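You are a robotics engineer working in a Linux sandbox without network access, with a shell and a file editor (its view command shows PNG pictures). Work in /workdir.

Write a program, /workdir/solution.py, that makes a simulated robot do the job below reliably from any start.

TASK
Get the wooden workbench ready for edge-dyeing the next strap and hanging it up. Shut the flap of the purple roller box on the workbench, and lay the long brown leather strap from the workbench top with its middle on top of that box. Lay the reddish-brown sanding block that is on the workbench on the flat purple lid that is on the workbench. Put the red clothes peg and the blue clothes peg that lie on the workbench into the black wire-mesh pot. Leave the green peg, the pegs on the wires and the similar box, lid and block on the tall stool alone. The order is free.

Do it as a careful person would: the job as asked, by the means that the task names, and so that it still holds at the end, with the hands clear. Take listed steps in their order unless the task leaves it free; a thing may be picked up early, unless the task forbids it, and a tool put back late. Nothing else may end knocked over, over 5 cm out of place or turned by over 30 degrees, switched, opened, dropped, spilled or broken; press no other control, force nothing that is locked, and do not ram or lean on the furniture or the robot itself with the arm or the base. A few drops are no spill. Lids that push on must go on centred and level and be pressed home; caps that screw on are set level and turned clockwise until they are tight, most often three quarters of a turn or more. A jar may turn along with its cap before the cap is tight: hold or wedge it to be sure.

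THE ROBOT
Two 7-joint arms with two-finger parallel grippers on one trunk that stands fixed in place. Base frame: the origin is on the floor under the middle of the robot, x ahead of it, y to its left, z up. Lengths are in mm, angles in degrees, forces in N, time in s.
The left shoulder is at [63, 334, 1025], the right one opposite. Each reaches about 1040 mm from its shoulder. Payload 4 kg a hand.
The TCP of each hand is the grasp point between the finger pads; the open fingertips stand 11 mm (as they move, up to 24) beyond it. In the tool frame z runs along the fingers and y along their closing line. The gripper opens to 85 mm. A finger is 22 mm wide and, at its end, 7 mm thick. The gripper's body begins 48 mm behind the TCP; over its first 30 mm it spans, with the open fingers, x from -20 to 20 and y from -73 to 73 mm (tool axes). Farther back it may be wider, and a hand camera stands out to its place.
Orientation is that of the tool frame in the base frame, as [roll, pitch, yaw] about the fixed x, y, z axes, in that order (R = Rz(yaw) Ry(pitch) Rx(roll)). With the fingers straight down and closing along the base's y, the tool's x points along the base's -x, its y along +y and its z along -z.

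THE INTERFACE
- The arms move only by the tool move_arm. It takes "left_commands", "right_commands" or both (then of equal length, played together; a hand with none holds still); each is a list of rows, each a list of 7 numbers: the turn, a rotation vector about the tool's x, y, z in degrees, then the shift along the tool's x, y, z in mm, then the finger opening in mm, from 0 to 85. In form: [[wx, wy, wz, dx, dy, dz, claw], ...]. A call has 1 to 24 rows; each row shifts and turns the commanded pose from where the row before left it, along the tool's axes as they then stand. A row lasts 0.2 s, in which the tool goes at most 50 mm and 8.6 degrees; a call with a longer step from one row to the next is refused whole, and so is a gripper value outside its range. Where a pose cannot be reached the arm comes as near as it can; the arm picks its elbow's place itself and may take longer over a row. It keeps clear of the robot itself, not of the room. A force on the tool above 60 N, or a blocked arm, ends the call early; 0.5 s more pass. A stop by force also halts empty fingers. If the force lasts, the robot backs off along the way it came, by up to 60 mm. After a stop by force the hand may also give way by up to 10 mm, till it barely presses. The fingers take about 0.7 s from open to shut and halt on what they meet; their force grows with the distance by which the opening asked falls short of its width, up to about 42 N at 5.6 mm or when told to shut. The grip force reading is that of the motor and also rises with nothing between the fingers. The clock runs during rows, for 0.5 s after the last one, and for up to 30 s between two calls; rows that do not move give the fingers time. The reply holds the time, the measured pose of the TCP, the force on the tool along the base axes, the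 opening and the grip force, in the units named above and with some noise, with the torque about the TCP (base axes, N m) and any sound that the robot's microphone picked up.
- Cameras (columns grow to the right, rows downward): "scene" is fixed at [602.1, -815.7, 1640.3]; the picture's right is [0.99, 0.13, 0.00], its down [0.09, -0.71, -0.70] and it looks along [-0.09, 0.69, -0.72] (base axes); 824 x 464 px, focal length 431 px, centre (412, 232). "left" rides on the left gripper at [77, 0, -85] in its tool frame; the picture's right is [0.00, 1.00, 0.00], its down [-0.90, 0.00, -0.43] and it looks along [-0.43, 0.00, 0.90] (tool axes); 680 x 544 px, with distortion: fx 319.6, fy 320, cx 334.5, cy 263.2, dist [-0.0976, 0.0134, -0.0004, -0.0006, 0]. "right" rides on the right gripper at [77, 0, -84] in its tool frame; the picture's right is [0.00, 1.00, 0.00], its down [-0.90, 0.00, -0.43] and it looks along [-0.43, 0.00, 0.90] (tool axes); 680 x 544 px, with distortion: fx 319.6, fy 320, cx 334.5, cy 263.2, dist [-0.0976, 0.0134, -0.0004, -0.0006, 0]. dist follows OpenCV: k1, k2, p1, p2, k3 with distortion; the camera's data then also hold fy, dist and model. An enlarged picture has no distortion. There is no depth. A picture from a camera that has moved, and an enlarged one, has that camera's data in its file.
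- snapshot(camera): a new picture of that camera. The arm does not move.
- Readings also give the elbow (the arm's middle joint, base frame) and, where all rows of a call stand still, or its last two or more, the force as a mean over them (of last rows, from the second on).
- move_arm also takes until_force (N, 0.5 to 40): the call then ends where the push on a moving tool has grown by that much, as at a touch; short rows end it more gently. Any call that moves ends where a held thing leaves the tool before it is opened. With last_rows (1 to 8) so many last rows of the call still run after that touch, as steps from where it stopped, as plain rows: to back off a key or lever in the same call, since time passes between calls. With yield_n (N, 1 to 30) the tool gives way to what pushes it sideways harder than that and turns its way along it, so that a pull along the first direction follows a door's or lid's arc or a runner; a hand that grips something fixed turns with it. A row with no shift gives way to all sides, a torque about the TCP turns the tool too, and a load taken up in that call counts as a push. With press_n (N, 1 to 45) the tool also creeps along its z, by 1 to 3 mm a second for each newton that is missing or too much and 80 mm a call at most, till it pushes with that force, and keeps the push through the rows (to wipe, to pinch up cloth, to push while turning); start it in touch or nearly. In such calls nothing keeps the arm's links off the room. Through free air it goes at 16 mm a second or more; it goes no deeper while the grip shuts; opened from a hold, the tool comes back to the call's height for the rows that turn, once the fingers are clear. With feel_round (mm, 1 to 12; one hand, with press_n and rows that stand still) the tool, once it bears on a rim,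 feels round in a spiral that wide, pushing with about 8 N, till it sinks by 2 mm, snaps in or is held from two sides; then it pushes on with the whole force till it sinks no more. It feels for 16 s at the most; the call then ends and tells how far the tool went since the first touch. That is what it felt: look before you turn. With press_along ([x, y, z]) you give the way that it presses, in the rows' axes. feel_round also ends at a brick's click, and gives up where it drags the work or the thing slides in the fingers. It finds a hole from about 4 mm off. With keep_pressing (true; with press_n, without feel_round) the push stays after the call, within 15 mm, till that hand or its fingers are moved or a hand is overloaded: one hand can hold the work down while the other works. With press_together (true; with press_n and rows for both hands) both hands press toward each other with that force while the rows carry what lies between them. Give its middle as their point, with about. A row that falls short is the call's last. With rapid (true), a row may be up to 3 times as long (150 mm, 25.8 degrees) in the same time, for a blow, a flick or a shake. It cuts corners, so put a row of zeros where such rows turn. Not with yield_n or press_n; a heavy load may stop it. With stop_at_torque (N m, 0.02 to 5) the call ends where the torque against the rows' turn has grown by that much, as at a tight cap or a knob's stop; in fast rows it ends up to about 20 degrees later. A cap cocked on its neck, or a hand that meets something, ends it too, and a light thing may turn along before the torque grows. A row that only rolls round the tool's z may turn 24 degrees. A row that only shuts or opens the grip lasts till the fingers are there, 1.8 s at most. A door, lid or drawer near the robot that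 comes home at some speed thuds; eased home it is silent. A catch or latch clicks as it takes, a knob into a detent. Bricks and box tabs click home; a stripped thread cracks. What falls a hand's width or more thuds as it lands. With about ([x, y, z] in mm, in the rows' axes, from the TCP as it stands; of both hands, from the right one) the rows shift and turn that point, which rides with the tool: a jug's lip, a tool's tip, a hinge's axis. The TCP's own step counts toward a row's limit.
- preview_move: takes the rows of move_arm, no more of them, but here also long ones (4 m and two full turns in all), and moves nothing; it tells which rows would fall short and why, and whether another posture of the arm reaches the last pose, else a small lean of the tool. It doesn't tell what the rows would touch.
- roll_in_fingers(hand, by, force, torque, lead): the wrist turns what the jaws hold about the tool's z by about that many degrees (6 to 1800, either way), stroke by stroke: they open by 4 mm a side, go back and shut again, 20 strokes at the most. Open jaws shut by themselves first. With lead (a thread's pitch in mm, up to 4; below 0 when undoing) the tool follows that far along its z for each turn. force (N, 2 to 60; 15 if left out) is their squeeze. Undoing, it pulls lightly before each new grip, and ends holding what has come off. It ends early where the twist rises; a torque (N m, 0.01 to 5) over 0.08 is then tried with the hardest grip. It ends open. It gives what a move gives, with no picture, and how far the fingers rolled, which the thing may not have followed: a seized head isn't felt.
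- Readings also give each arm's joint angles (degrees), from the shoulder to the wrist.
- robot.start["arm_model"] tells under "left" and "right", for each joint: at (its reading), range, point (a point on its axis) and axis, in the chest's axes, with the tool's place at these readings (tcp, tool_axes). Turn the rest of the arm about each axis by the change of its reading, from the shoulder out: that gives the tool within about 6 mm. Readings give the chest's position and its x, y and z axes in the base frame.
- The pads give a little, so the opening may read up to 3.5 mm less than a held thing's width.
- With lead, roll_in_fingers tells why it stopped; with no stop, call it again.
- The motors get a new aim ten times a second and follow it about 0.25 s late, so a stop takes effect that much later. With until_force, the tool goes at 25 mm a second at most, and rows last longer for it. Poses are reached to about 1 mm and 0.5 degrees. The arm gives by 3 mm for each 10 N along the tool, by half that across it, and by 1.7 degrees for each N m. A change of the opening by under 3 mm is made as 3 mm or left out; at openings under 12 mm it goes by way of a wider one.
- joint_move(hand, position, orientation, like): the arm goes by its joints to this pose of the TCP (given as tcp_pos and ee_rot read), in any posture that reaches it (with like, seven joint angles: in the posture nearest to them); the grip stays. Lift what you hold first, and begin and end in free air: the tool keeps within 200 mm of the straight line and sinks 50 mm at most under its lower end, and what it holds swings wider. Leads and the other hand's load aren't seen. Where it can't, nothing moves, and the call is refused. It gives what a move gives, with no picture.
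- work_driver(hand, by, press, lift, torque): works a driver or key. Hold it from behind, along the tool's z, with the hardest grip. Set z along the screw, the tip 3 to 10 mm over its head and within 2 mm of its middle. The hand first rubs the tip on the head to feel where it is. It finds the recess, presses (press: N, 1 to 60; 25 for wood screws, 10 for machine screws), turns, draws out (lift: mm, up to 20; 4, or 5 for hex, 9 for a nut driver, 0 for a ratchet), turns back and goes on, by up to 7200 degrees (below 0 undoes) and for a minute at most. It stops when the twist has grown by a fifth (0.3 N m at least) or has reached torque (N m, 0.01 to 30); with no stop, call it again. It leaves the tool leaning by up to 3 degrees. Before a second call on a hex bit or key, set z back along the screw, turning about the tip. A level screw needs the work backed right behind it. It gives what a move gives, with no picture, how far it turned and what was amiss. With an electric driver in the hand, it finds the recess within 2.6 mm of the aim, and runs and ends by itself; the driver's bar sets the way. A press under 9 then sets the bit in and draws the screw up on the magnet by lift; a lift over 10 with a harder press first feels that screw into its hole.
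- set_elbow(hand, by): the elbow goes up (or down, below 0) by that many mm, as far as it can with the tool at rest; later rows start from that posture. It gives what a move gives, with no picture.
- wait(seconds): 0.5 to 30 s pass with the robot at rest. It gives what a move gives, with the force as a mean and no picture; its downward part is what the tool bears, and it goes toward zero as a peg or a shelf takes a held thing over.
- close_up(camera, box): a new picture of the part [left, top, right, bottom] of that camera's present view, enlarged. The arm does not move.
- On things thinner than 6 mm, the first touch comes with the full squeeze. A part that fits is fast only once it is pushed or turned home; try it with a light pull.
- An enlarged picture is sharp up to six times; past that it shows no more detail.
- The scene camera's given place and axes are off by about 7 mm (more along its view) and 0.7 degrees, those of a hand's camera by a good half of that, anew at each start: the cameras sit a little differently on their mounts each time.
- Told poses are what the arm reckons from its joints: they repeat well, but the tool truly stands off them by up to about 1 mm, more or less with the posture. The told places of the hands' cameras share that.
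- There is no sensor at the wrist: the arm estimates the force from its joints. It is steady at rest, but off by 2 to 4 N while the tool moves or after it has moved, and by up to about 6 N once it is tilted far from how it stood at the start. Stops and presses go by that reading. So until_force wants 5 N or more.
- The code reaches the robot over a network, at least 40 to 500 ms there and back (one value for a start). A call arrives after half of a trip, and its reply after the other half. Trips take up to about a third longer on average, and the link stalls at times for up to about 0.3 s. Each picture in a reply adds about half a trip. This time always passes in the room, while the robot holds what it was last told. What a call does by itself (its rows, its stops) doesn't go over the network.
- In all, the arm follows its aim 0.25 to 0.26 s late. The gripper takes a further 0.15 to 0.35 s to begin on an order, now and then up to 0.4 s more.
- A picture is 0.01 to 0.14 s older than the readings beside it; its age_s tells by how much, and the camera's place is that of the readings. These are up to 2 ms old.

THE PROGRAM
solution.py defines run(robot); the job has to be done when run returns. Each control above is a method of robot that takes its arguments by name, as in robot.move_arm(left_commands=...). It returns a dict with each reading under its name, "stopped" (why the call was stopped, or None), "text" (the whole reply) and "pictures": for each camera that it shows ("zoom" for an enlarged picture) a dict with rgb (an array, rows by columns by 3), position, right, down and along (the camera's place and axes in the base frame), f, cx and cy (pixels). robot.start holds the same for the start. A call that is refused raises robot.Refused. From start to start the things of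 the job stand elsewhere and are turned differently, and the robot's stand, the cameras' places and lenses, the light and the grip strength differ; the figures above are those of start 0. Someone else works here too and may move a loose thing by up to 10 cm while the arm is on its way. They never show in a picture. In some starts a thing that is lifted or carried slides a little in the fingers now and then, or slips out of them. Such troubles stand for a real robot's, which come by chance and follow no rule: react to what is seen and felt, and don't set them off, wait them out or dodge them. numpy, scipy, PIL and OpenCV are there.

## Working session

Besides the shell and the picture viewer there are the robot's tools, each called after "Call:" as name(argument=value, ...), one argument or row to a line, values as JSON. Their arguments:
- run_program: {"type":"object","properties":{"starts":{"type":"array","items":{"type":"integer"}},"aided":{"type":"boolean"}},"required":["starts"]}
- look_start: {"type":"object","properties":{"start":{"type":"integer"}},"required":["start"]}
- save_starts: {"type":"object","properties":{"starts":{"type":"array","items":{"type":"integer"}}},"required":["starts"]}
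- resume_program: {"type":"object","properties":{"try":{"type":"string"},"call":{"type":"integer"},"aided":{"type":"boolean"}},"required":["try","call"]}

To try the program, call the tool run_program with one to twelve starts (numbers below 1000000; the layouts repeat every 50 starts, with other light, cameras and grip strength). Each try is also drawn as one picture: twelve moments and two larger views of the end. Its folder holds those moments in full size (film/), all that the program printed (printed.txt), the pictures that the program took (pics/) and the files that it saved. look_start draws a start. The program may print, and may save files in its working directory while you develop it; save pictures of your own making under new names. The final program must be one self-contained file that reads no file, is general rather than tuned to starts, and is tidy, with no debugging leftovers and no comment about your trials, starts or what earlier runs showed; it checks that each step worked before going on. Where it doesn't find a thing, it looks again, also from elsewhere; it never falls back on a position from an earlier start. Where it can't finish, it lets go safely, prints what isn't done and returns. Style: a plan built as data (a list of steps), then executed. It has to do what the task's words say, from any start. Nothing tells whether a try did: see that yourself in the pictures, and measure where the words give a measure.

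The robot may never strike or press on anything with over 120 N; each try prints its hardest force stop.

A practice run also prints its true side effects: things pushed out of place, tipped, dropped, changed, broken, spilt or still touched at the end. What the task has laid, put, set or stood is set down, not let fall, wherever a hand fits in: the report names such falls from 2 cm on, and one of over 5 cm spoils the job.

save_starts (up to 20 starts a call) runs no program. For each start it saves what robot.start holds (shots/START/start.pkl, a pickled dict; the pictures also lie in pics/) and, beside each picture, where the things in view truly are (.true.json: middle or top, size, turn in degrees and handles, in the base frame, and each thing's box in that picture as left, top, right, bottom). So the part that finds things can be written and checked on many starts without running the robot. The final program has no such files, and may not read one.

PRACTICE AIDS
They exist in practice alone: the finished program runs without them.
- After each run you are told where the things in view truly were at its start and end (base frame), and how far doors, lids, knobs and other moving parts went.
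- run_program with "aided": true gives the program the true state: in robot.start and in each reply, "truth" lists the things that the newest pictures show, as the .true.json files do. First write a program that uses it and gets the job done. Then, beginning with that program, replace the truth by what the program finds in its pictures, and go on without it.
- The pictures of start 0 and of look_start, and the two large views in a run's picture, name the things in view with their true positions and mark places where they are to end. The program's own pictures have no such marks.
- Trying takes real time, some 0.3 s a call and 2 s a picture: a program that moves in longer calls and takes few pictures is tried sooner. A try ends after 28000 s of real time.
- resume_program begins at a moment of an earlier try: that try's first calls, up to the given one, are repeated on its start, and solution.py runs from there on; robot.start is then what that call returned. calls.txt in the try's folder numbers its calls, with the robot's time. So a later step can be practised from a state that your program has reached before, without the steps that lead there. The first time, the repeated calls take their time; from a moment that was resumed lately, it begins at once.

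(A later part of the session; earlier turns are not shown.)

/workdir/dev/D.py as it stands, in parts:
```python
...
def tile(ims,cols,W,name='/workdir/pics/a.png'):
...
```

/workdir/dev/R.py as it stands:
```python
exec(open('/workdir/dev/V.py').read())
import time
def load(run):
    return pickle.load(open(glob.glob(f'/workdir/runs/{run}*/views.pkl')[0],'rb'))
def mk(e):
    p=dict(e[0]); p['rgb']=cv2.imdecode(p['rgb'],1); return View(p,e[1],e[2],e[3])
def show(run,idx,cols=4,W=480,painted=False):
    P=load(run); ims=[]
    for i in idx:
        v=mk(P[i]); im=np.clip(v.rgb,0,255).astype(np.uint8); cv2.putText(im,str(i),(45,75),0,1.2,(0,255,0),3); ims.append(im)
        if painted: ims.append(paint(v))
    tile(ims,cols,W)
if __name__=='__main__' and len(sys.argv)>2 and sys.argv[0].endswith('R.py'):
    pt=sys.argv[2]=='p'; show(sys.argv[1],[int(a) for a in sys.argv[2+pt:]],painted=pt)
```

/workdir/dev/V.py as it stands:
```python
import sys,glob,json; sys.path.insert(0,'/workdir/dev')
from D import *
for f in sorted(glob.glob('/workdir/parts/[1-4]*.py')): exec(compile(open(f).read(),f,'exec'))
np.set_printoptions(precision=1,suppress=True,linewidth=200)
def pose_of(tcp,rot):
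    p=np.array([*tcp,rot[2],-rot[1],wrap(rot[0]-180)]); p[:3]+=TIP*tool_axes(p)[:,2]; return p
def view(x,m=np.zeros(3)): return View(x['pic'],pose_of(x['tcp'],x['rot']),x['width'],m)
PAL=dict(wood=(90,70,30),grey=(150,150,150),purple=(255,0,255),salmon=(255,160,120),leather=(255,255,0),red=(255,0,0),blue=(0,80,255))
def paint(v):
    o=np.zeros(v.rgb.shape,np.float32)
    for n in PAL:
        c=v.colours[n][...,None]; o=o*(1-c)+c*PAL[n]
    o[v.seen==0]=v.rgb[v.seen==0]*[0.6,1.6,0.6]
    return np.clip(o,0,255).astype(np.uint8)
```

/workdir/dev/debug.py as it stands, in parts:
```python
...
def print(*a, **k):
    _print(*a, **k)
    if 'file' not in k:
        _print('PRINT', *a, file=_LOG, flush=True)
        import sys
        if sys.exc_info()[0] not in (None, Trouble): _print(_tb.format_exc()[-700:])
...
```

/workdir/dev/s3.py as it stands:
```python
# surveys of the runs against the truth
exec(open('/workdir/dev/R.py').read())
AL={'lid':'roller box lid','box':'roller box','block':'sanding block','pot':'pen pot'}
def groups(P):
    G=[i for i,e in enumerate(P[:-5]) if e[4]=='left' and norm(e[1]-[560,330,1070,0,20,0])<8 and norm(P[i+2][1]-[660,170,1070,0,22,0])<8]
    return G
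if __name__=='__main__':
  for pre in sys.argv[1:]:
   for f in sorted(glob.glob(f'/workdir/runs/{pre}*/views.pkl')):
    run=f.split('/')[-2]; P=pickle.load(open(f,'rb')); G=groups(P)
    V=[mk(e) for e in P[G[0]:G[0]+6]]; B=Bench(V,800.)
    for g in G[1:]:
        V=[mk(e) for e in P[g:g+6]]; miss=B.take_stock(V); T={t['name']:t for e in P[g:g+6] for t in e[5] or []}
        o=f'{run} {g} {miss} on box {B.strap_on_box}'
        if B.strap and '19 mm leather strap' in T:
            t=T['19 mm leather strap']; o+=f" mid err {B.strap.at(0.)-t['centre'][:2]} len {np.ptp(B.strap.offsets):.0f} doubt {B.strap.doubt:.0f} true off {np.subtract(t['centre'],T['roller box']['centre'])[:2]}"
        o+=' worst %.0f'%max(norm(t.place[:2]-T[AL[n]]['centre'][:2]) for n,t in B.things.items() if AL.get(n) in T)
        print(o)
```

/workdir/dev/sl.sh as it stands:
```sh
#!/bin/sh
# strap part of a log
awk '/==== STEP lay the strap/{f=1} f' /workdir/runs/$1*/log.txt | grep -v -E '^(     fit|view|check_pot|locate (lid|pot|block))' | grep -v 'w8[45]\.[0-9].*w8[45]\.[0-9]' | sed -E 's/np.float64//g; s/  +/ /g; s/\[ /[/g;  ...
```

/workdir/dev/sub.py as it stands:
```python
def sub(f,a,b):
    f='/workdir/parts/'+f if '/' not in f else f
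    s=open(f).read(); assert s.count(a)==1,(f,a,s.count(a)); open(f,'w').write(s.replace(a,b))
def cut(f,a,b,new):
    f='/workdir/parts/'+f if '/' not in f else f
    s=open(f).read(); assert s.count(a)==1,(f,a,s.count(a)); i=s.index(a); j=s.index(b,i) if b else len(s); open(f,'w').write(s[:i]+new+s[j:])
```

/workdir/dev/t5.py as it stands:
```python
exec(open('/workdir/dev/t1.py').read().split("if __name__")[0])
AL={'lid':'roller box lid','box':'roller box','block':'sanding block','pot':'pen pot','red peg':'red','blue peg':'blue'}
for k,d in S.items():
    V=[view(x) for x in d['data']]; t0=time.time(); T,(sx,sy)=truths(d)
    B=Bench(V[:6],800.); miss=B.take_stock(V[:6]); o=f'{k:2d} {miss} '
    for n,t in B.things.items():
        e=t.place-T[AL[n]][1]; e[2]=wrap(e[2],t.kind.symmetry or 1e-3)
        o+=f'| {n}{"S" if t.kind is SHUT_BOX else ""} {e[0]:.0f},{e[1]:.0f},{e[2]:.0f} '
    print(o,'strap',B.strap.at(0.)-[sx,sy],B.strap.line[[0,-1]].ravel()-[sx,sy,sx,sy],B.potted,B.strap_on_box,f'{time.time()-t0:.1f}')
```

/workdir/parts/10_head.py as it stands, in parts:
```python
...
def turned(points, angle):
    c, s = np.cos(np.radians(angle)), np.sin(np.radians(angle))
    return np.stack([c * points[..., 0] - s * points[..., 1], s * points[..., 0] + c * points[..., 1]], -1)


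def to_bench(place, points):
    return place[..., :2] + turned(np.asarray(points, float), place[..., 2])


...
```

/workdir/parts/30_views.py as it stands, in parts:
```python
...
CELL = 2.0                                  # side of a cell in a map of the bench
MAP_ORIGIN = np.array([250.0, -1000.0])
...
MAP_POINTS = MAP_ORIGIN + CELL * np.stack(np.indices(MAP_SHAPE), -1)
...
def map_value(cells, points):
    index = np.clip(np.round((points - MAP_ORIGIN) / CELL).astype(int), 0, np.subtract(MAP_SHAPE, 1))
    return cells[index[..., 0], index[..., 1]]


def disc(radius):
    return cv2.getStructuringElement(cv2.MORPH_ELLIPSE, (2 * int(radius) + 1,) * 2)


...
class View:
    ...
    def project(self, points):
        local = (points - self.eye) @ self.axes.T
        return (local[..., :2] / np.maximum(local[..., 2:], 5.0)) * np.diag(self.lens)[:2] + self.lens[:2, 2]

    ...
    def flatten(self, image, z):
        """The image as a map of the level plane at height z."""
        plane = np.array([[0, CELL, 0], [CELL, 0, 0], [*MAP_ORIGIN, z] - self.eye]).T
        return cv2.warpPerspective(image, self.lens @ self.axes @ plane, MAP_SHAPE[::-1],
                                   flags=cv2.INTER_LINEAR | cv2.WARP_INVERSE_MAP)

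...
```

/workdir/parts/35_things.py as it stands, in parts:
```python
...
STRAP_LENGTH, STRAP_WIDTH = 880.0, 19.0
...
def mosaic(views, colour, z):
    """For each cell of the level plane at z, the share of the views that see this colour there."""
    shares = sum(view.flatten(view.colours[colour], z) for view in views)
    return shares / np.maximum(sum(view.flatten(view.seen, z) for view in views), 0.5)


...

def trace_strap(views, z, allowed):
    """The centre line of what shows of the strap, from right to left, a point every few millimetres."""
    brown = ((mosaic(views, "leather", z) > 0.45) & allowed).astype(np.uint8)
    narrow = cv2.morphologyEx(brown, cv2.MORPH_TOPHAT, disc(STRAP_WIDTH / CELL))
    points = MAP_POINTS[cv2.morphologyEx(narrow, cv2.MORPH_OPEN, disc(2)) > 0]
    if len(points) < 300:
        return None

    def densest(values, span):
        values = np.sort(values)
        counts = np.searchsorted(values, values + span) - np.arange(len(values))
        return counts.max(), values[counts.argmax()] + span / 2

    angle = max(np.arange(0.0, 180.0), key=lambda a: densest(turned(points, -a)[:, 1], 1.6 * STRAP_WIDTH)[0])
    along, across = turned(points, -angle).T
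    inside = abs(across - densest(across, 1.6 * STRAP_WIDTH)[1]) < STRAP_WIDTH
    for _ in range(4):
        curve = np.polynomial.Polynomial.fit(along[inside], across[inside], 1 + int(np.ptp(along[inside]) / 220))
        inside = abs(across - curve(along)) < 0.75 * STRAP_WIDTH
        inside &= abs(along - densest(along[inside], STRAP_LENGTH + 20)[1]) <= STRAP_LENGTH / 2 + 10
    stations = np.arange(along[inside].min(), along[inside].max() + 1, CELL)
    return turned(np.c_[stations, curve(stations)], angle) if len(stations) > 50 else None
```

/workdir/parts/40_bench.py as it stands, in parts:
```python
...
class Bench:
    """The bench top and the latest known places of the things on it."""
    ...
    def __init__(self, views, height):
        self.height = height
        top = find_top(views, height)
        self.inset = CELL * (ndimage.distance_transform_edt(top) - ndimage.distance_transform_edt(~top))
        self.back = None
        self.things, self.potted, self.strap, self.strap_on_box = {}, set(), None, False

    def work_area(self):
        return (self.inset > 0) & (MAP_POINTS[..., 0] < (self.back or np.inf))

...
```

View /workdir/runs/015_start5/film.png

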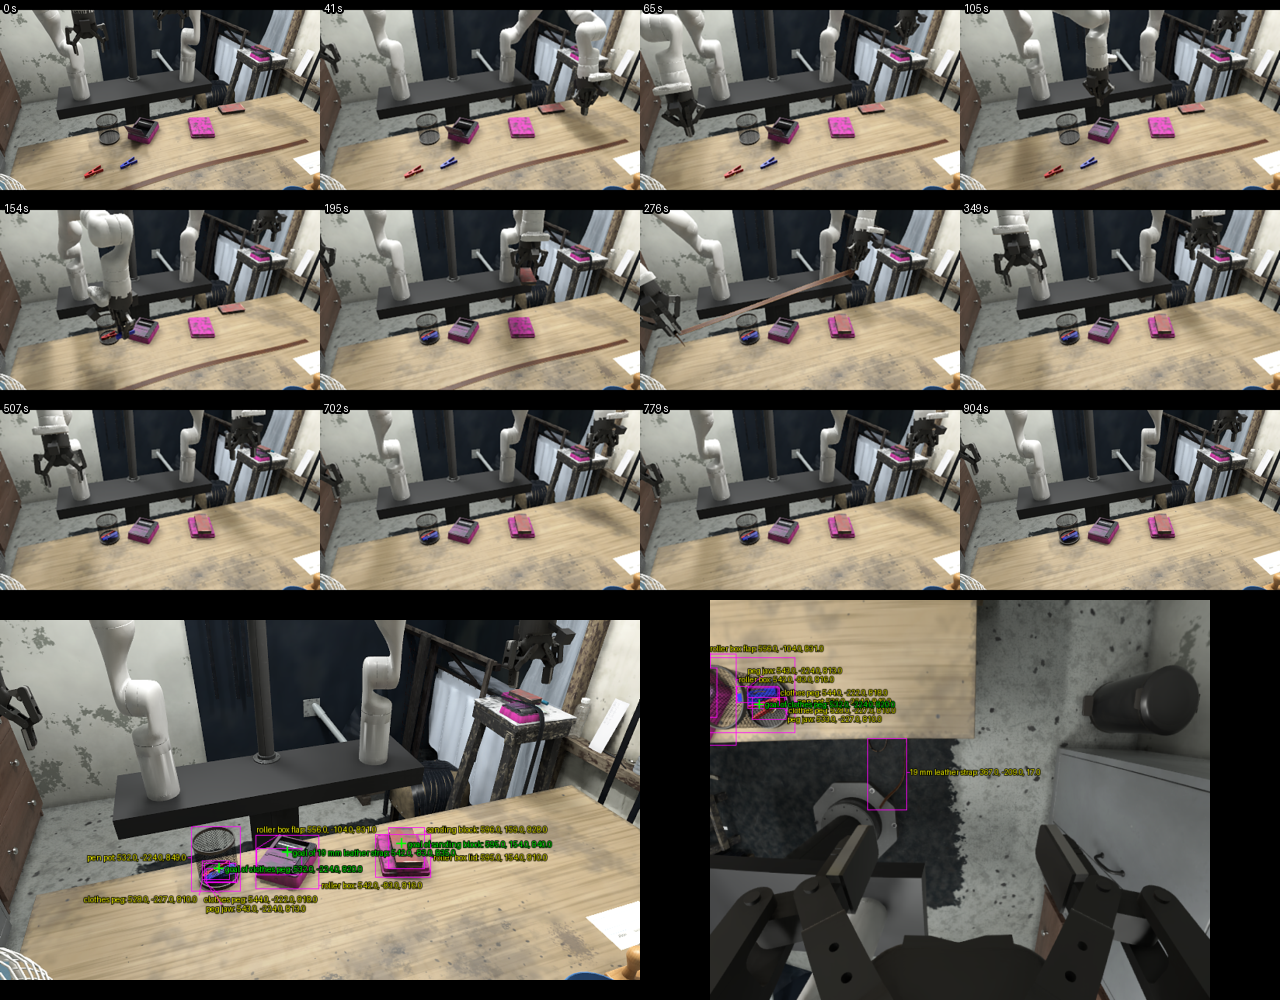

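```bash
cd /workdir; ls shots | tr '\n' ' '; cat tab.py | head -30; for r in runs/01[45]_*; do echo "$r $(grep -m1 -o "'ller box', \[[0-9, -]*\], [-0-9.]*" $r/log.txt) :: $(grep 'locate box.*shut' $r/log.txt | sed -E 's/locate box//; s/floor 800//; s/shut//; s/ +/ /g' | awk -F'q' '$2>0.45' | head -4 | tr '\n' '|')"; done
```

```text
0 1 10 11 12 13 14 15 16 17 18 19 2 3 4 5 6 7 8 9 import json,pickle,sys,glob,numpy as np
for i in sorted(int(p.split('/')[1]) for p in glob.glob('shots/*')):
    s=pickle.load(open(f'shots/{i}/start.pkl','rb'))
    th={}
    for c in ('scene','left','right'):
        for t in json.load(open(f'shots/{i}/pics/000_{c}.true.json'))['things']:
            th[(t['name'],tuple(t['centre']))]=t
    p=s['pictures']['scene']
    print('==',i,'cam',p['position'],p['along'],p['f'],'L',s['left_tcp_pos'],'R',s['right_tcp_pos'])
    for k,t in sorted(th.items()):
        print('   ',{a:b for a,b in t.items() if a not in('box','moves','shut_open','own_corners')})
runs/014_start0 'ller box', [589, -63, 816], 110.0 ::  [586.8 -53.5 109. ] q0.80 | [589.2 -51.6 108.5] q0.68 | [590.4 -59. 110.5] q0.61 | [589.9 -57.9 109. ] q0.60 |
runs/014_start13 'ller box', [635, -215, 816], 161.0 ::  [ 631.3 -210.2 161. ] floor 797 q0.82 | [ 640.1 -211.1 161. ] floor 797 q0.77 | [ 640.4 -211.1 161. ] floor 797 q0.52 |
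runs/014_start8 'ller box', [807, 141, 816], -99.0 ::  [805.6 140.3 260.5] q0.68 | [804.5 145. 260. ] q0.69 | [805.1 144.4 259.5] q0.69 | [804.2 145.8 259.5] q0.49 |
runs/014_start9 'ller box', [640, -57, 816], 98.0 ::  [646.3 -56.5 98.5] floor 801 q0.70 | [644.8 -58.5 98. ] floor 801 q0.55 |
runs/015_start0 'ller box', [589, -63, 816], 110.0 ::  [588.3 -53.4 109. ] q0.81 | [588.8 -51.8 108. ] q0.71 | [587.7 -49.9 108. ] q0.58 | [589.9 -55.1 108.5] q0.53 |
runs/015_start12 'ller box', [561, -146, 816], -30.0 ::  [ 563.9 -151.1 330. ] q0.66 | [ 560. -149.6 329. ] q0.69 | [ 561.2 -149.7 330. ] q0.70 | [ 559.1 -149.1 330. ] q0.71 |
runs/015_start3 'ller box', [555, 17, 816], -79.0 ::  [554.4 14.8 279. ] floor 801 q0.70 | [555.1 20.3 278.5] floor 801 q0.61 | [555.5 19.5 279. ] floor 801 q0.52 |
runs/015_start5 'ller box', [542, -83, 816], 141.0 ::  [540.7 -81.9 139.5] q0.76 | [545.3 -83.9 142.5] q0.62 | [545.7 -83.1 141.5] q0.63 | [546.7 -81.2 139. ] q0.66 |
```

```bash
cd /workdir; cat > dev/lay.py <<'EOF'
import json,glob,numpy as np
def layout(i):
    T={}
    for c in ('scene','left','right'):
        for t in json.load(open(f'/workdir/shots/{i}/pics/000_{c}.true.json'))['things']:
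            if t['centre'][1]<700 and t['centre'][2]<900 and t['centre'][2]>790 and t['name'] in('19 mm leather strap','roller box','roller box lid','pen pot','sanding block'): T.setdefault(t['name'],t)
    return T
if __name__=='__main__':
  for i in range(20):
    T=layout(i); s=np.array(T['19 mm leather strap']['centre'][:2]); o=s-[315,0]
    print(i,s,*[f"{n[-4:]} {(np.array(T[n]['centre'][:2])-o).astype(int)} {T[n]['yaw']:.0f}" for n in('roller box','pen pot','roller box lid') if n in T])
EOF
python3 dev/lay.py
```

```text
0 [786.  85.]  box [ 118 -148] 110  pot [ 172 -561] 48  lid [211 115] -177
1 [836.  85.]  box [139 -19] 174  pot [  86 -162] 165  lid [ 54 130] -55
2 [836.  85.]  box [  98 -274] -178  pot [ 177 -516] 53  lid [143  14] -40
3 [786. 135.]  box [  84 -118] -79  pot [  42 -443] 51  lid [ 72 189] -11
4 [836.  85.]  box [140 -59] -161  pot [  51 -548] 44  lid [ 66 177] 76
5 [786.  85.]  box [  71 -168] 141  pot [  61 -309] -82  lid [124  69] 164
6 [836.  35.]  box [ 49 -21] -125  pot [  67 -530] -110  lid [204 113] -165
7 [836.  35.]  box [ 74 -23] -90  pot [ 136 -541] -139  lid [229 130] -8
8 [886.  85.]  box [236  56] -99  pot [ 143 -119] -98  lid [ 47 209] -79
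9 [886.  85.]  box [  69 -142] 98  pot [ 128 -263] -90  lid [ 69 163] 94
10 [786. 135.]  box [ 199 -157] 175  pot [  65 -381] -75  lid [64 15] -39
11 [886.  35.]  box [ 131 -122] -18  pot [ 132 -493] 108  lid [226  31] -4
12 [786.  35.]  box [  90 -181] -30  pot [  46 -369] 114  lid [ 80 171] -161
13 [836.  85.]  box [ 114 -300] 161  pot [ 179 -509] -8  lid [103  48] 54
14 [886.  85.]  box [  66 -196] -45  pot [ 135 -519] -90  lid [202  69] 13
15 [886.  85.]  box [ 71 -52] -102  pot [ 238 -142] -107  lid [215 247] -70
16 [786. 135.]  box [160 -96] -160  pot [ 179 -537] 100  lid [180  96] -147
17 [886.  85.]  box [  86 -242] 88  pot [  80 -411] 28  lid [ 77 -29] 78
18 [786. 135.]  box [ 98 -62] -171  pot [  86 -540] 19  lid [ 66 294] 12
19 [836. 135.]  box [226 -33] 98  pot [  38 -459] 79  lid [102 216] 21
```

```bash
cd /workdir; cat > dev/s2.py <<'EOF'
exec(open('/workdir/dev/R.py').read())
# mosaics of leather for groups of views:  run  first:count ...
run=sys.argv[1]; P=load(run); ims=[]
B=Bench([mk(e) for e in P[:6]],800.)
for a in sys.argv[2:]:
    i,n=map(int,a.split(':')); V=[mk(e) for e in P[i:i+n]]
    rgb=sum(v.flatten(v.rgb*v.seen[...,None],802) for v in V)/np.maximum(sum(v.flatten(v.seen,802) for v in V),.5)[...,None]
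    m=mosaic(V,'leather',802); m=np.dstack([m*255,(m>0.45)*255,m*255+40*B.work_area()])
    line=trace_strap(V,802,B.work_area())
    if line is not None:
        ij=np.round((line-MAP_ORIGIN)/CELL).astype(int); m[ij[:,0],ij[:,1]]=(255,0,0)
    ims+=[rgb,m]
ims=[np.clip(i[85:295,190:810][::-1,::-1],0,255).astype(np.uint8) for i in ims]
tile([np.ascontiguousarray(i) for i in ims],2,620)
EOF
python3 dev/s2.py 015_start0 45:6 57:1 58:1 71:1 72:1 111:6
```

```text
(no output)
```

View /workdir/pics/a.png

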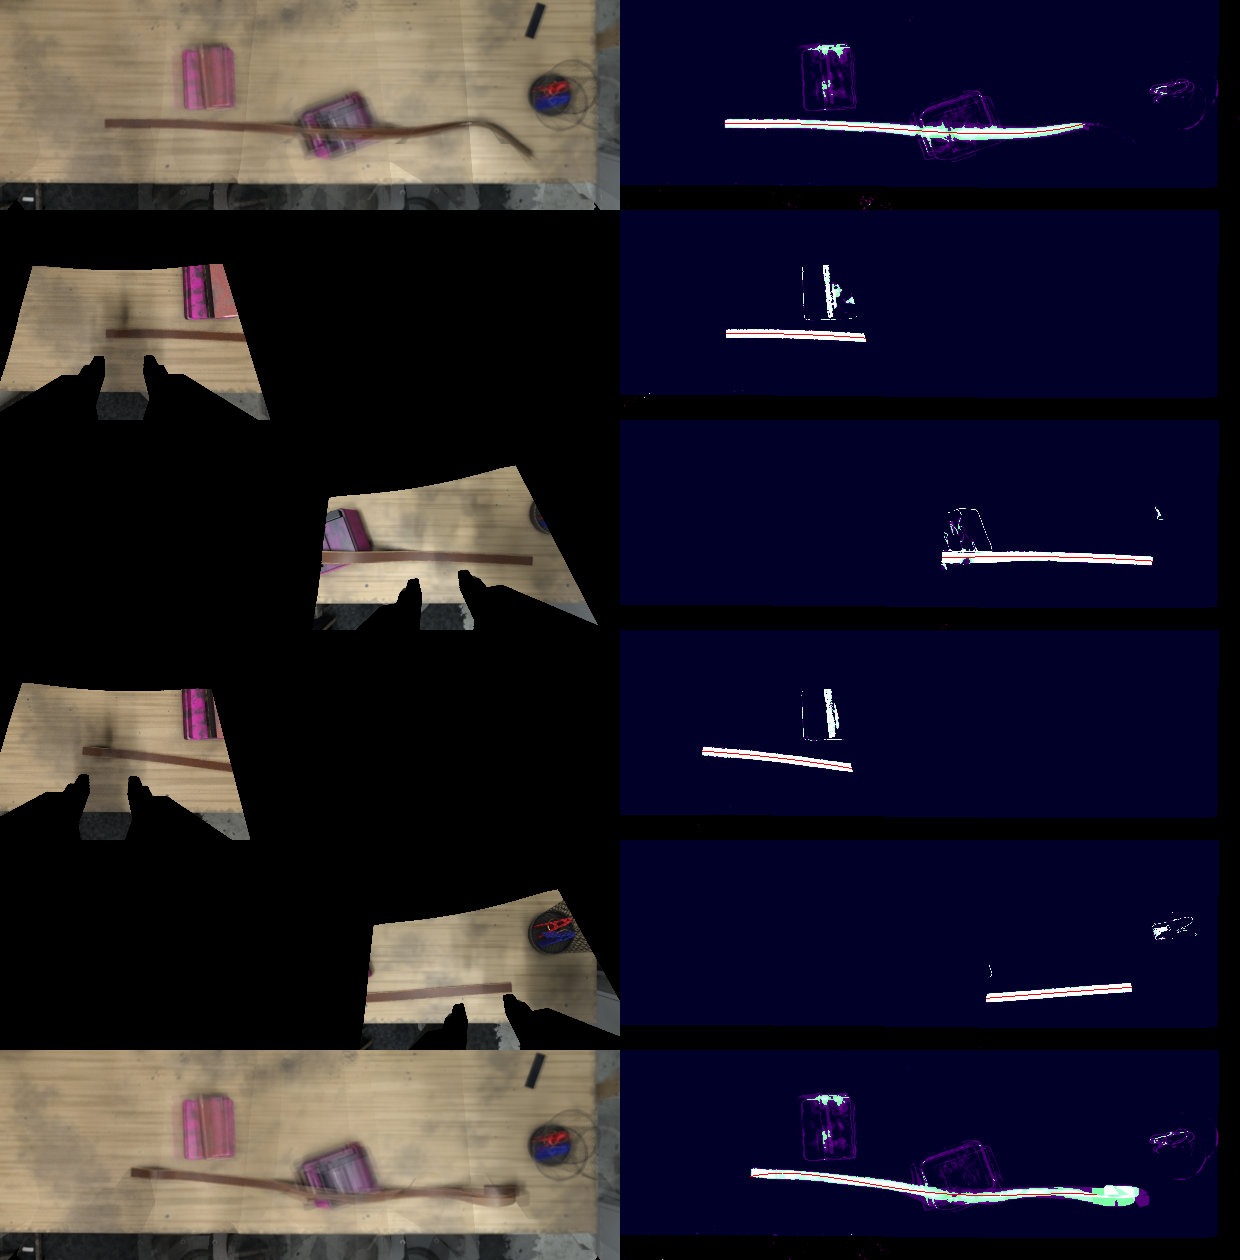

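```bash
cd /workdir; cat > dev/c1.py <<'EOF'
exec(open('/workdir/dev/R.py').read())
P=load('015_start0'); ims=[]
for i,pt in ((46,(560,-430,805)),(50,(560,-430,805)),(48,(560,-430,805)),(90,(580,-400,805)),(112,(550,-370,805)),(116,(550,-370,805))):
    v=mk(P[i]); c=v.project(np.array(pt,float)).astype(int)
    im=np.clip(v.rgb[max(c[1]-55,0):c[1]+55,c[0]-90:c[0]+90],0,255).astype(np.uint8); ims.append(cv2.resize(im,None,fx=2.3,fy=2.3,interpolation=cv2.INTER_CUBIC))
    if i==46:
        t=v.tones[c[1]-55:c[1]+55,c[0]-90:c[0]+90]; m=(t[...,2]<-0.45)&(v.colours['leather'][c[1]-55:c[1]+55,c[0]-90:c[0]+90]<.2); m[:45]=0
        print(m.sum(),np.percentile(t[m],[10,50,90],axis=0).round(2).tolist())
tile(ims,3,414)
EOF
python3 dev/c1.py
```

```text
478 [[0.01, -0.07, -0.98], [0.06, -0.05, -0.71], [0.1, -0.01, -0.5]]
```

View /workdir/pics/a.png

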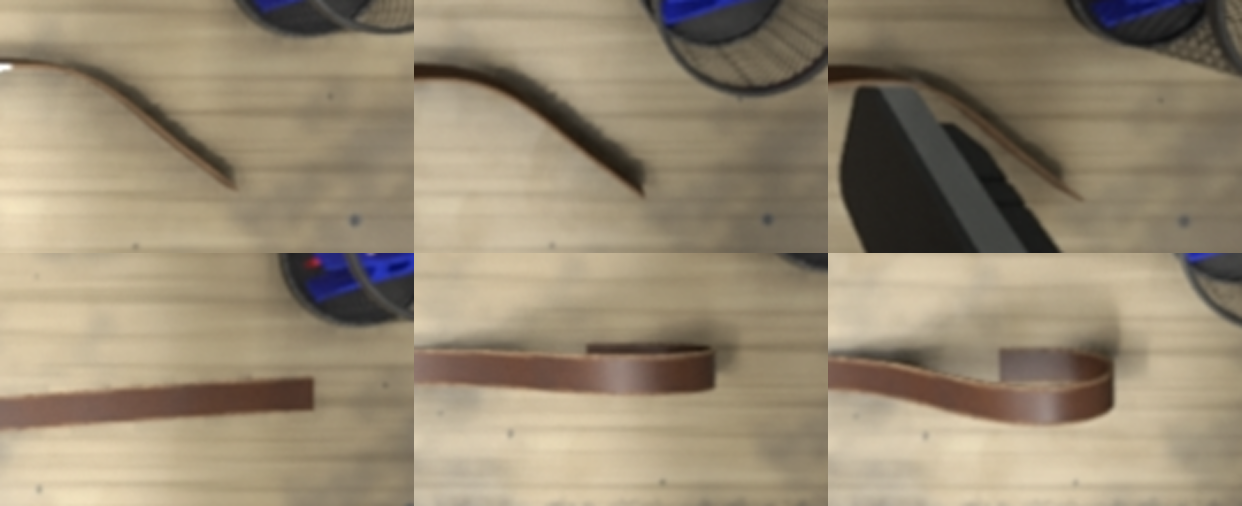

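```bash
cd /workdir; python3 dev/s2.py 015_start0 89:6 135:6; dev/sl.sh 015_start3 190 | grep -E "^(plan_lane|take_stock|pull_taut|PRINT|pinch_pose|bare)";  dev/sl.sh 015_start3 210 | grep -A7 pull_taut | tail -9; grep -n -B12 -A22 "PRINT lay the sanding" runs/015_start12/log.txt | grep -v -E 'fit|view|locate|check_pot' | sed -E 's/np.float64//g; s/  +/ /g; s/\[ /[/g; s/\. /  /g; s/([0-9])\.[0-9]+( |\]|\))/\1\2/g; s/ r \[.*\] q\[[^]]*\]//' | cut -c1-170
```

```text
take_stock missing [] potted {'red peg', 'blue peg'} on box False strap [777 133  ] [795 -304  793 570  ] [-437 437]
plan_lane Lane(place=array([555.1, 20.3, 10  ]), offsets={'left': (380), 'right': (-380)}, heights={'left': (848), 'right': (830)})
pinch_pose ('left', (380), 0) [802 513 805 -1 24  0  ] survey [794 512]
pinch_pose ('right', (-380), 19) [792 -227 805 3 24  0  ] survey [793 -246]
pull_taut 6.5
plan_lane Lane(place=array([555.1, 20.3, 10  ]), offsets={'left': (380), 'right': (-380)}, heights={'left': (848), 'right': (830)})
pull_taut 4.6
take_stock missing [] potted {'red peg', 'blue peg'} on box True strap [542 16] [634 -413 476 419] [-440  409]
PRINT all steps are done
 t265 l [499 376 948 10 6 0] w3F[1 -5 -1] q[-16 18 -14 99] r [624  -330 952 10 12 0  ] w3F[-1 3 -0] q[-3 28 -2 83] stopped in row 8 (right hand): the force on the tool changed by as muc 
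pull_taut 4.6
 t271 l [500 376 852 10 6 0  ] w4F[2 -8 -0] q[-14 26 -12 108] r [624 -333 837 9 13  0] w3F[-1 8  1] q[-4 36 -2 93] 
 t271 l [500 376 848 10 6 0  ] w4F[1 -8 -0] q[-14 26 -12 108] r [623 -333  833  9 12 0] w3F[-1  7 1] q[-3 36 -2 93] 
 t274 l [501 374 848 10 6 -0] w20F[-0 -1 -0] q[-14 26 -12 108] r [623 -330 833 9 12 0] w20F[-0 -0 0] q[-4 36 -3 93] 
 t276 l [493 410 849 10 6 0] w40F[-0 -0 -1] q[-18 26 -11 108] r [630  -368 831 9 13 -0] w40F[0 0  0] q[-8 37 -3 92] 
 t277 l [493 410 940 10 6 0] w40F[0 0 -0] q[-20 18 -13 100] r [628 -368 941 9 13 -0] w40F[-0 -1 0] q[-7 29 -3 83] 
locate box [555 19 279  ] floor 801 q0 shut
take_stock missing [] potted {'red peg', 'blue peg'} on box True strap [542 16] [634 -413 476 419] [-440  409]
159-choose left [695 361 798 40  0  0  ] cost 0 clear [82]
160- t211 l [694 363 834 39 -0  -0] w80 F[0 -0 -1] q[-6 54 -9 55] 
163-choose left [694 359 798 40 0  0  ] cost 0 clear [83.]
164- t213 l [693 361  818  40 -0 0  ] w80 F[1 -1 -0] q[-6 55 -9 57] 
165- t215 l [693 361 798 40 -0 0  ] w80 F[1 -0 -1] q[-6 56 -8 58] 
166- t218 l [693 360 798 40 -0 -0] w53 F[1 -0 -0] q[-6 56 -8 58] 
167- t220 l [692 360 940  40 -0  -0] w0 F[2 -0 -2] q[-6 49 -8 45] stopped in row 6 (left hand): the held thing left the tool; the comman 
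168- t222 l [693 359  939 40 -0 -0] w0 F[2  -0 -2] q[-5 50 -8 44] 
169:PRINT lay the sanding block on the lid: the left hand does not hold the block
170- t225 l [560 330 1068 0  19 0] w85 F[1 -1 -2] q[-15 11 -18 88] 
171- t226 l [560 330 1069 0  19 0] w85 F[1 -1 -2] q[-15 11 -18 88] 
174- t230 l [659 170 1069 0 21 0  ] w85 F[0 -1 -0] q[8 27 -17 67] 
177- t235 l [660 399 1069 0 22  0  ] w85 F[2 -0 -2] q[-20 25 -20 71] 
186-take_stock missing [] potted {'red peg', 'blue peg'} on box False strap [779 35  ] [795 -408 801 478  ] [-443 443]
187-choose left [697  363 798 34  0  0  ] cost 0 clear [76]
188- t242 l [660  399 1069 0 21 0  ] w85 F[2  -0 -2] q[-21 25 -20 71] 
189- t244 l [696 363 940  34 -0  -0] w80 F[1 -2 -1] q[-6 50 -9 43] 
190- t245 l [697 362 937 34  -0  -0] w80 F[2 -1 -1] q[-6 50 -9 43] 
```

View /workdir/pics/a.png

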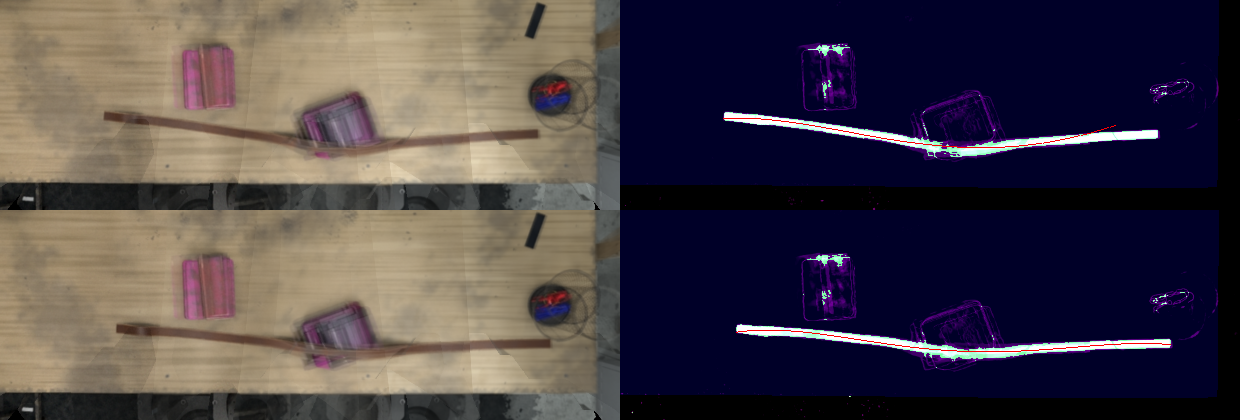

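```bash
cd /workdir; python3 - <<'EOF'
exec(open('/workdir/dev/sub.py').read())
cut('35_things.py','def trace_strap(views, z, allowed):','','''def best_path(merit, side_costs):
    """The rows and columns of the best-paying path down a table; it may begin and end in any row."""
    reach = len(side_costs) // 2
    totals = np.zeros((len(merit) + 1, merit.shape[1] + 2 * reach))
    for row, gains in enumerate(np.pad(merit, ((0, 0), (reach, reach)), constant_values=-np.inf)):
        totals[row + 1] = np.maximum(gains + ndimage.grey_dilation(totals[row], structure=-side_costs), 0)
    row, column = np.unravel_index(totals.argmax(), totals.shape)
    path = []
    while totals[row, column] > 0:
        row -= 1
        path.append((row, column - reach))
        column += np.argmax(totals[row, column - reach:column + reach + 1] - side_costs) - reach
    return np.array(path[::-1], int).reshape(-1, 2).T


def trace_strap(views, z, allowed):
    """The centre line of what shows of the strap, from right to left, a point every few millimetres."""
    brown = ((mosaic(views, "leather", z) > 0.45) & allowed).astype(np.uint8)
    narrow = cv2.morphologyEx(brown, cv2.MORPH_TOPHAT, disc(STRAP_WIDTH / CELL))
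    narrow = cv2.morphologyEx(narrow, cv2.MORPH_OPEN, disc(1))
    points = MAP_POINTS[narrow > 0]
    if len(points) < 300:
        return None
    angle = max(range(0, 180, 5), key=lambda a: np.histogram(turned(points, -a)[:, 1], range(-1600, 1600, 40))[0].max())
    frame = np.append(np.median(points, axis=0), angle)
    stations, sideways = np.arange(-800, 800, CELL), np.arange(-300.0, 300.0)
    cells = map_value(narrow, to_bench(frame, np.stack(np.meshgrid(stations, sideways, indexing="ij"), -1)))
    filled = ndimage.uniform_filter1d(cells.astype(float), int(STRAP_WIDTH), axis=1)
    rows, columns = best_path(filled - 0.3, 0.03 * np.arange(-3, 4) ** 2)
    if len(rows) < 50:
        return None
    return to_bench(frame, np.c_[stations[rows], ndimage.gaussian_filter1d(sideways[columns], 5)])
''')
sub('40_bench.py','''        self.back = None
''','''        self.front, self.back = np.percentile(MAP_POINTS[top, 0], 0.5), None
''')
EOF
python3 dev/s3.py 015_start0 015_start3 014; python3 dev/t5.py | sed 's/.*strap/strap/'; python3 - <<'EOF'
exec(open('/workdir/dev/R.py').read())
for f in sorted(glob.glob('/workdir/runs/01[45]_*/views.pkl')):
    P=pickle.load(open(f,'rb')); B=Bench([mk(e) for e in P[:6]],800.); s=[t for e in P[:6] for t in e[5] if t['name']=='19 mm leather strap'][0]
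    print(f.split('/')[-2],B.front-s['centre'][0],[MAP_POINTS[:,j,0][B.inset[:,j]>0].min()-s['centre'][0] for j in (300,400,500,600,700)])
EOF
```

```text
015_start0 8 [] on box False mid err [-10.8  -1.1] len 878 doubt 1 true off [197. 148.] worst 9
015_start0 35 [] on box False mid err [-10.8  -1.2] len 878 doubt 1 true off [197. 148.] worst 11
015_start0 45 [] on box False mid err [-1.1 76.7] len 716 doubt 82 true off [-8. 37.] worst 13
015_start0 51 [] on box False mid err [-0.8 78.8] len 711 doubt 84 true off [-8. 37.] worst 8
015_start0 59 [] on box False mid err [-16.8   0.6] len 874 doubt 3 true off [-25.  85.] worst 9
015_start0 65 [] on box False mid err [-17.    0.5] len 874 doubt 3 true off [-25.  85.] worst 8
015_start0 73 [] on box False mid err [-13.7   0.8] len 881 doubt -1 true off [-54.  68.] worst 11
015_start0 79 [] on box False mid err [-13.4   1.7] len 879 doubt 0 true off [-54.  68.] worst 11
015_start0 89 [] on box False mid err [-25.    1.1] len 874 doubt 3 true off [-20.  41.] worst 8
015_start0 95 [] on box False mid err [-26.    1.3] len 874 doubt 3 true off [-20.  41.] worst 8
015_start0 105 [] on box False mid err [-7.7 75.2] len 695 doubt 92 true off [-24.  -2.] worst 7
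015_start0 111 [] on box False mid err [-8.4 75.4] len 695 doubt 92 true off [-24.  -2.] worst 8
015_start0 119 [] on box False mid err [-9.4 -2.3] len 880 doubt 0 true off [-63.  46.] worst 9
015_start0 125 [] on box False mid err [-9.6 -2.3] len 880 doubt 0 true off [-63.  46.] worst 11
015_start0 135 [] on box True mid err [-19.7  -1.6] len 871 doubt 5 true off [-15.  17.] worst 7
015_start3 8 [] on box False mid err [-8. -2.] len 875 doubt 2 true off [231. 118.] worst 5
015_start3 34 [] on box False mid err [-8. -2.] len 875 doubt 2 true off [230. 118.] worst 4
015_start3 44 [] on box True mid err [-18.4   4.2] len 852 doubt 0 true off [-3. -6.] worst 3
014_start0 8 [] on box False mid err [-11.2  -0.4] len 876 doubt 2 true off [197. 148.] worst 8
014_start0 35 ['red peg'] on box False mid err [-11.   -0.3] len 876 doubt 2 true off [197. 148.] worst 11
014_start0 45 ['red peg'] on box False mid err [-28.8   1.3] len 876 doubt 2 true off [-22.  -1.] worst 8
014_start0 51 ['red peg'] on box False mid err [-28.7   1.2] len 876 doubt 2 true off [-22.  -1.] worst 8
014_start0 58 ['red peg'] on box False mid err [-28.8   1.2] len 876 doubt 2 true off [-22.  -1.] worst 8
014_start0 64 ['red peg'] on box False mid err [-28.7   1.2] len 876 doubt 2 true off [-22.  -1.] worst 8
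014_start0 76 ['red peg'] on box False mid err [-8.9 -2.7] len 877 doubt 1 true off [-9. 84.] worst 11
014_start13 10 [] on box False mid err [-6.2 -2.1] len 871 doubt 4 true off [201. 300.] worst 6
014_start13 36 [] on box False mid err [-6.  -2.2] len 871 doubt 4 true off [201. 300.] worst 7
014_start13 46 [] on box True mid err [-14.6  -0.2] len 838 doubt 0 true off [ 2. 27.] worst 7
014_start8 8 [] on box False mid err [-9.5 -0.2] len 872 doubt 4 true off [ 79. -56.] worst 4
014_start8 34 [] on box False mid err [-9.5 -0.2] len 872 doubt 4 true off [ 79. -56.] worst 5
014_start8 65 [] on box False mid err [-9.3  0.1] len 872 doubt 4 true off [ 79. -56.] worst 6
014_start8 75 [] on box True mid err [ 8.  -1.1] len 860 doubt 10 true off [-13.  27.] worst 5
014_start9 8 [] on box False mid err [-9.9 -1.5] len 878 doubt 1 true off [246. 142.] worst 6
014_start9 35 [] on box False mid err [-6.8 -2.4] len 880 doubt 0 true off [250. 140.] worst 5
014_start9 45 [] on box True mid err [-11.8  -4.5] len 869 doubt 0 true off [12.  4.] worst 5
strap [-9.2  0.1] [   7.2 -437.3   13.1  437.5] set() False 4.6
strap [-12.2   1. ] [   5. -439.    5.  441.] set() False 3.8
strap [-15.5  -5.6] [  10.3 -444.2    3.1  433.8] set() False 4.5
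strap [-10.  -0.] [   3. -439.    2.  439.] set() False 4.0
strap [-9.  -0.9] [   5. -439.    8.  437.] set() False 4.0
strap [-3.3 -1.7] [   4.8 -443.    17.1  439.3] set() False 3.5
strap [-6.4  5. ] [   7.4 -435.     8.   445. ] set() False 3.5
strap [-11.2   5.2] [   0.9 -433.2   10.7  443.3] set() False 4.3
strap [-13.4  -2. ] [   1.5 -439.5    5.1  435.5] set() False 3.9
strap [-11.5  -4.6] [  16. -445.    5.  437.] set() False 3.9
014_start0 -318.0 [np.float64(-322.0), np.float64(-322.0), np.float64(-320.0), np.float64(-318.0), np.float64(-316.0)]
014_start13 -312.0 [np.float64(-320.0), np.float64(-320.0), np.float64(-308.0), np.float64(-308.0), np.float64(-308.0)]
014_start8 -316.0 [np.float64(-318.0), np.float64(-318.0), np.float64(-318.0), np.float64(-316.0), np.float64(-316.0)]
014_start9 -312.0 [np.float64(-308.0), np.float64(-310.0), np.float64(-310.0), np.float64(-316.0), np.float64(-316.0)]
015_start0 -318.0 [np.float64(-322.0), np.float64(-322.0), np.float64(-320.0), np.float64(-318.0), np.float64(-316.0)]
015_start12 -324.0 [np.float64(-324.0), np.float64(-324.0), np.float64(-324.0), np.float64(-326.0), np.float64(-326.0)]
015_start3 -312.0 [np.float64(-316.0), np.float64(-316.0), np.float64(-314.0), np.float64(-314.0), np.float64(-314.0)]
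015_start5 -306.0 [np.float64(-310.0), np.float64(-308.0), np.float64(-308.0), np.float64(-308.0), np.float64(-308.0)]
```

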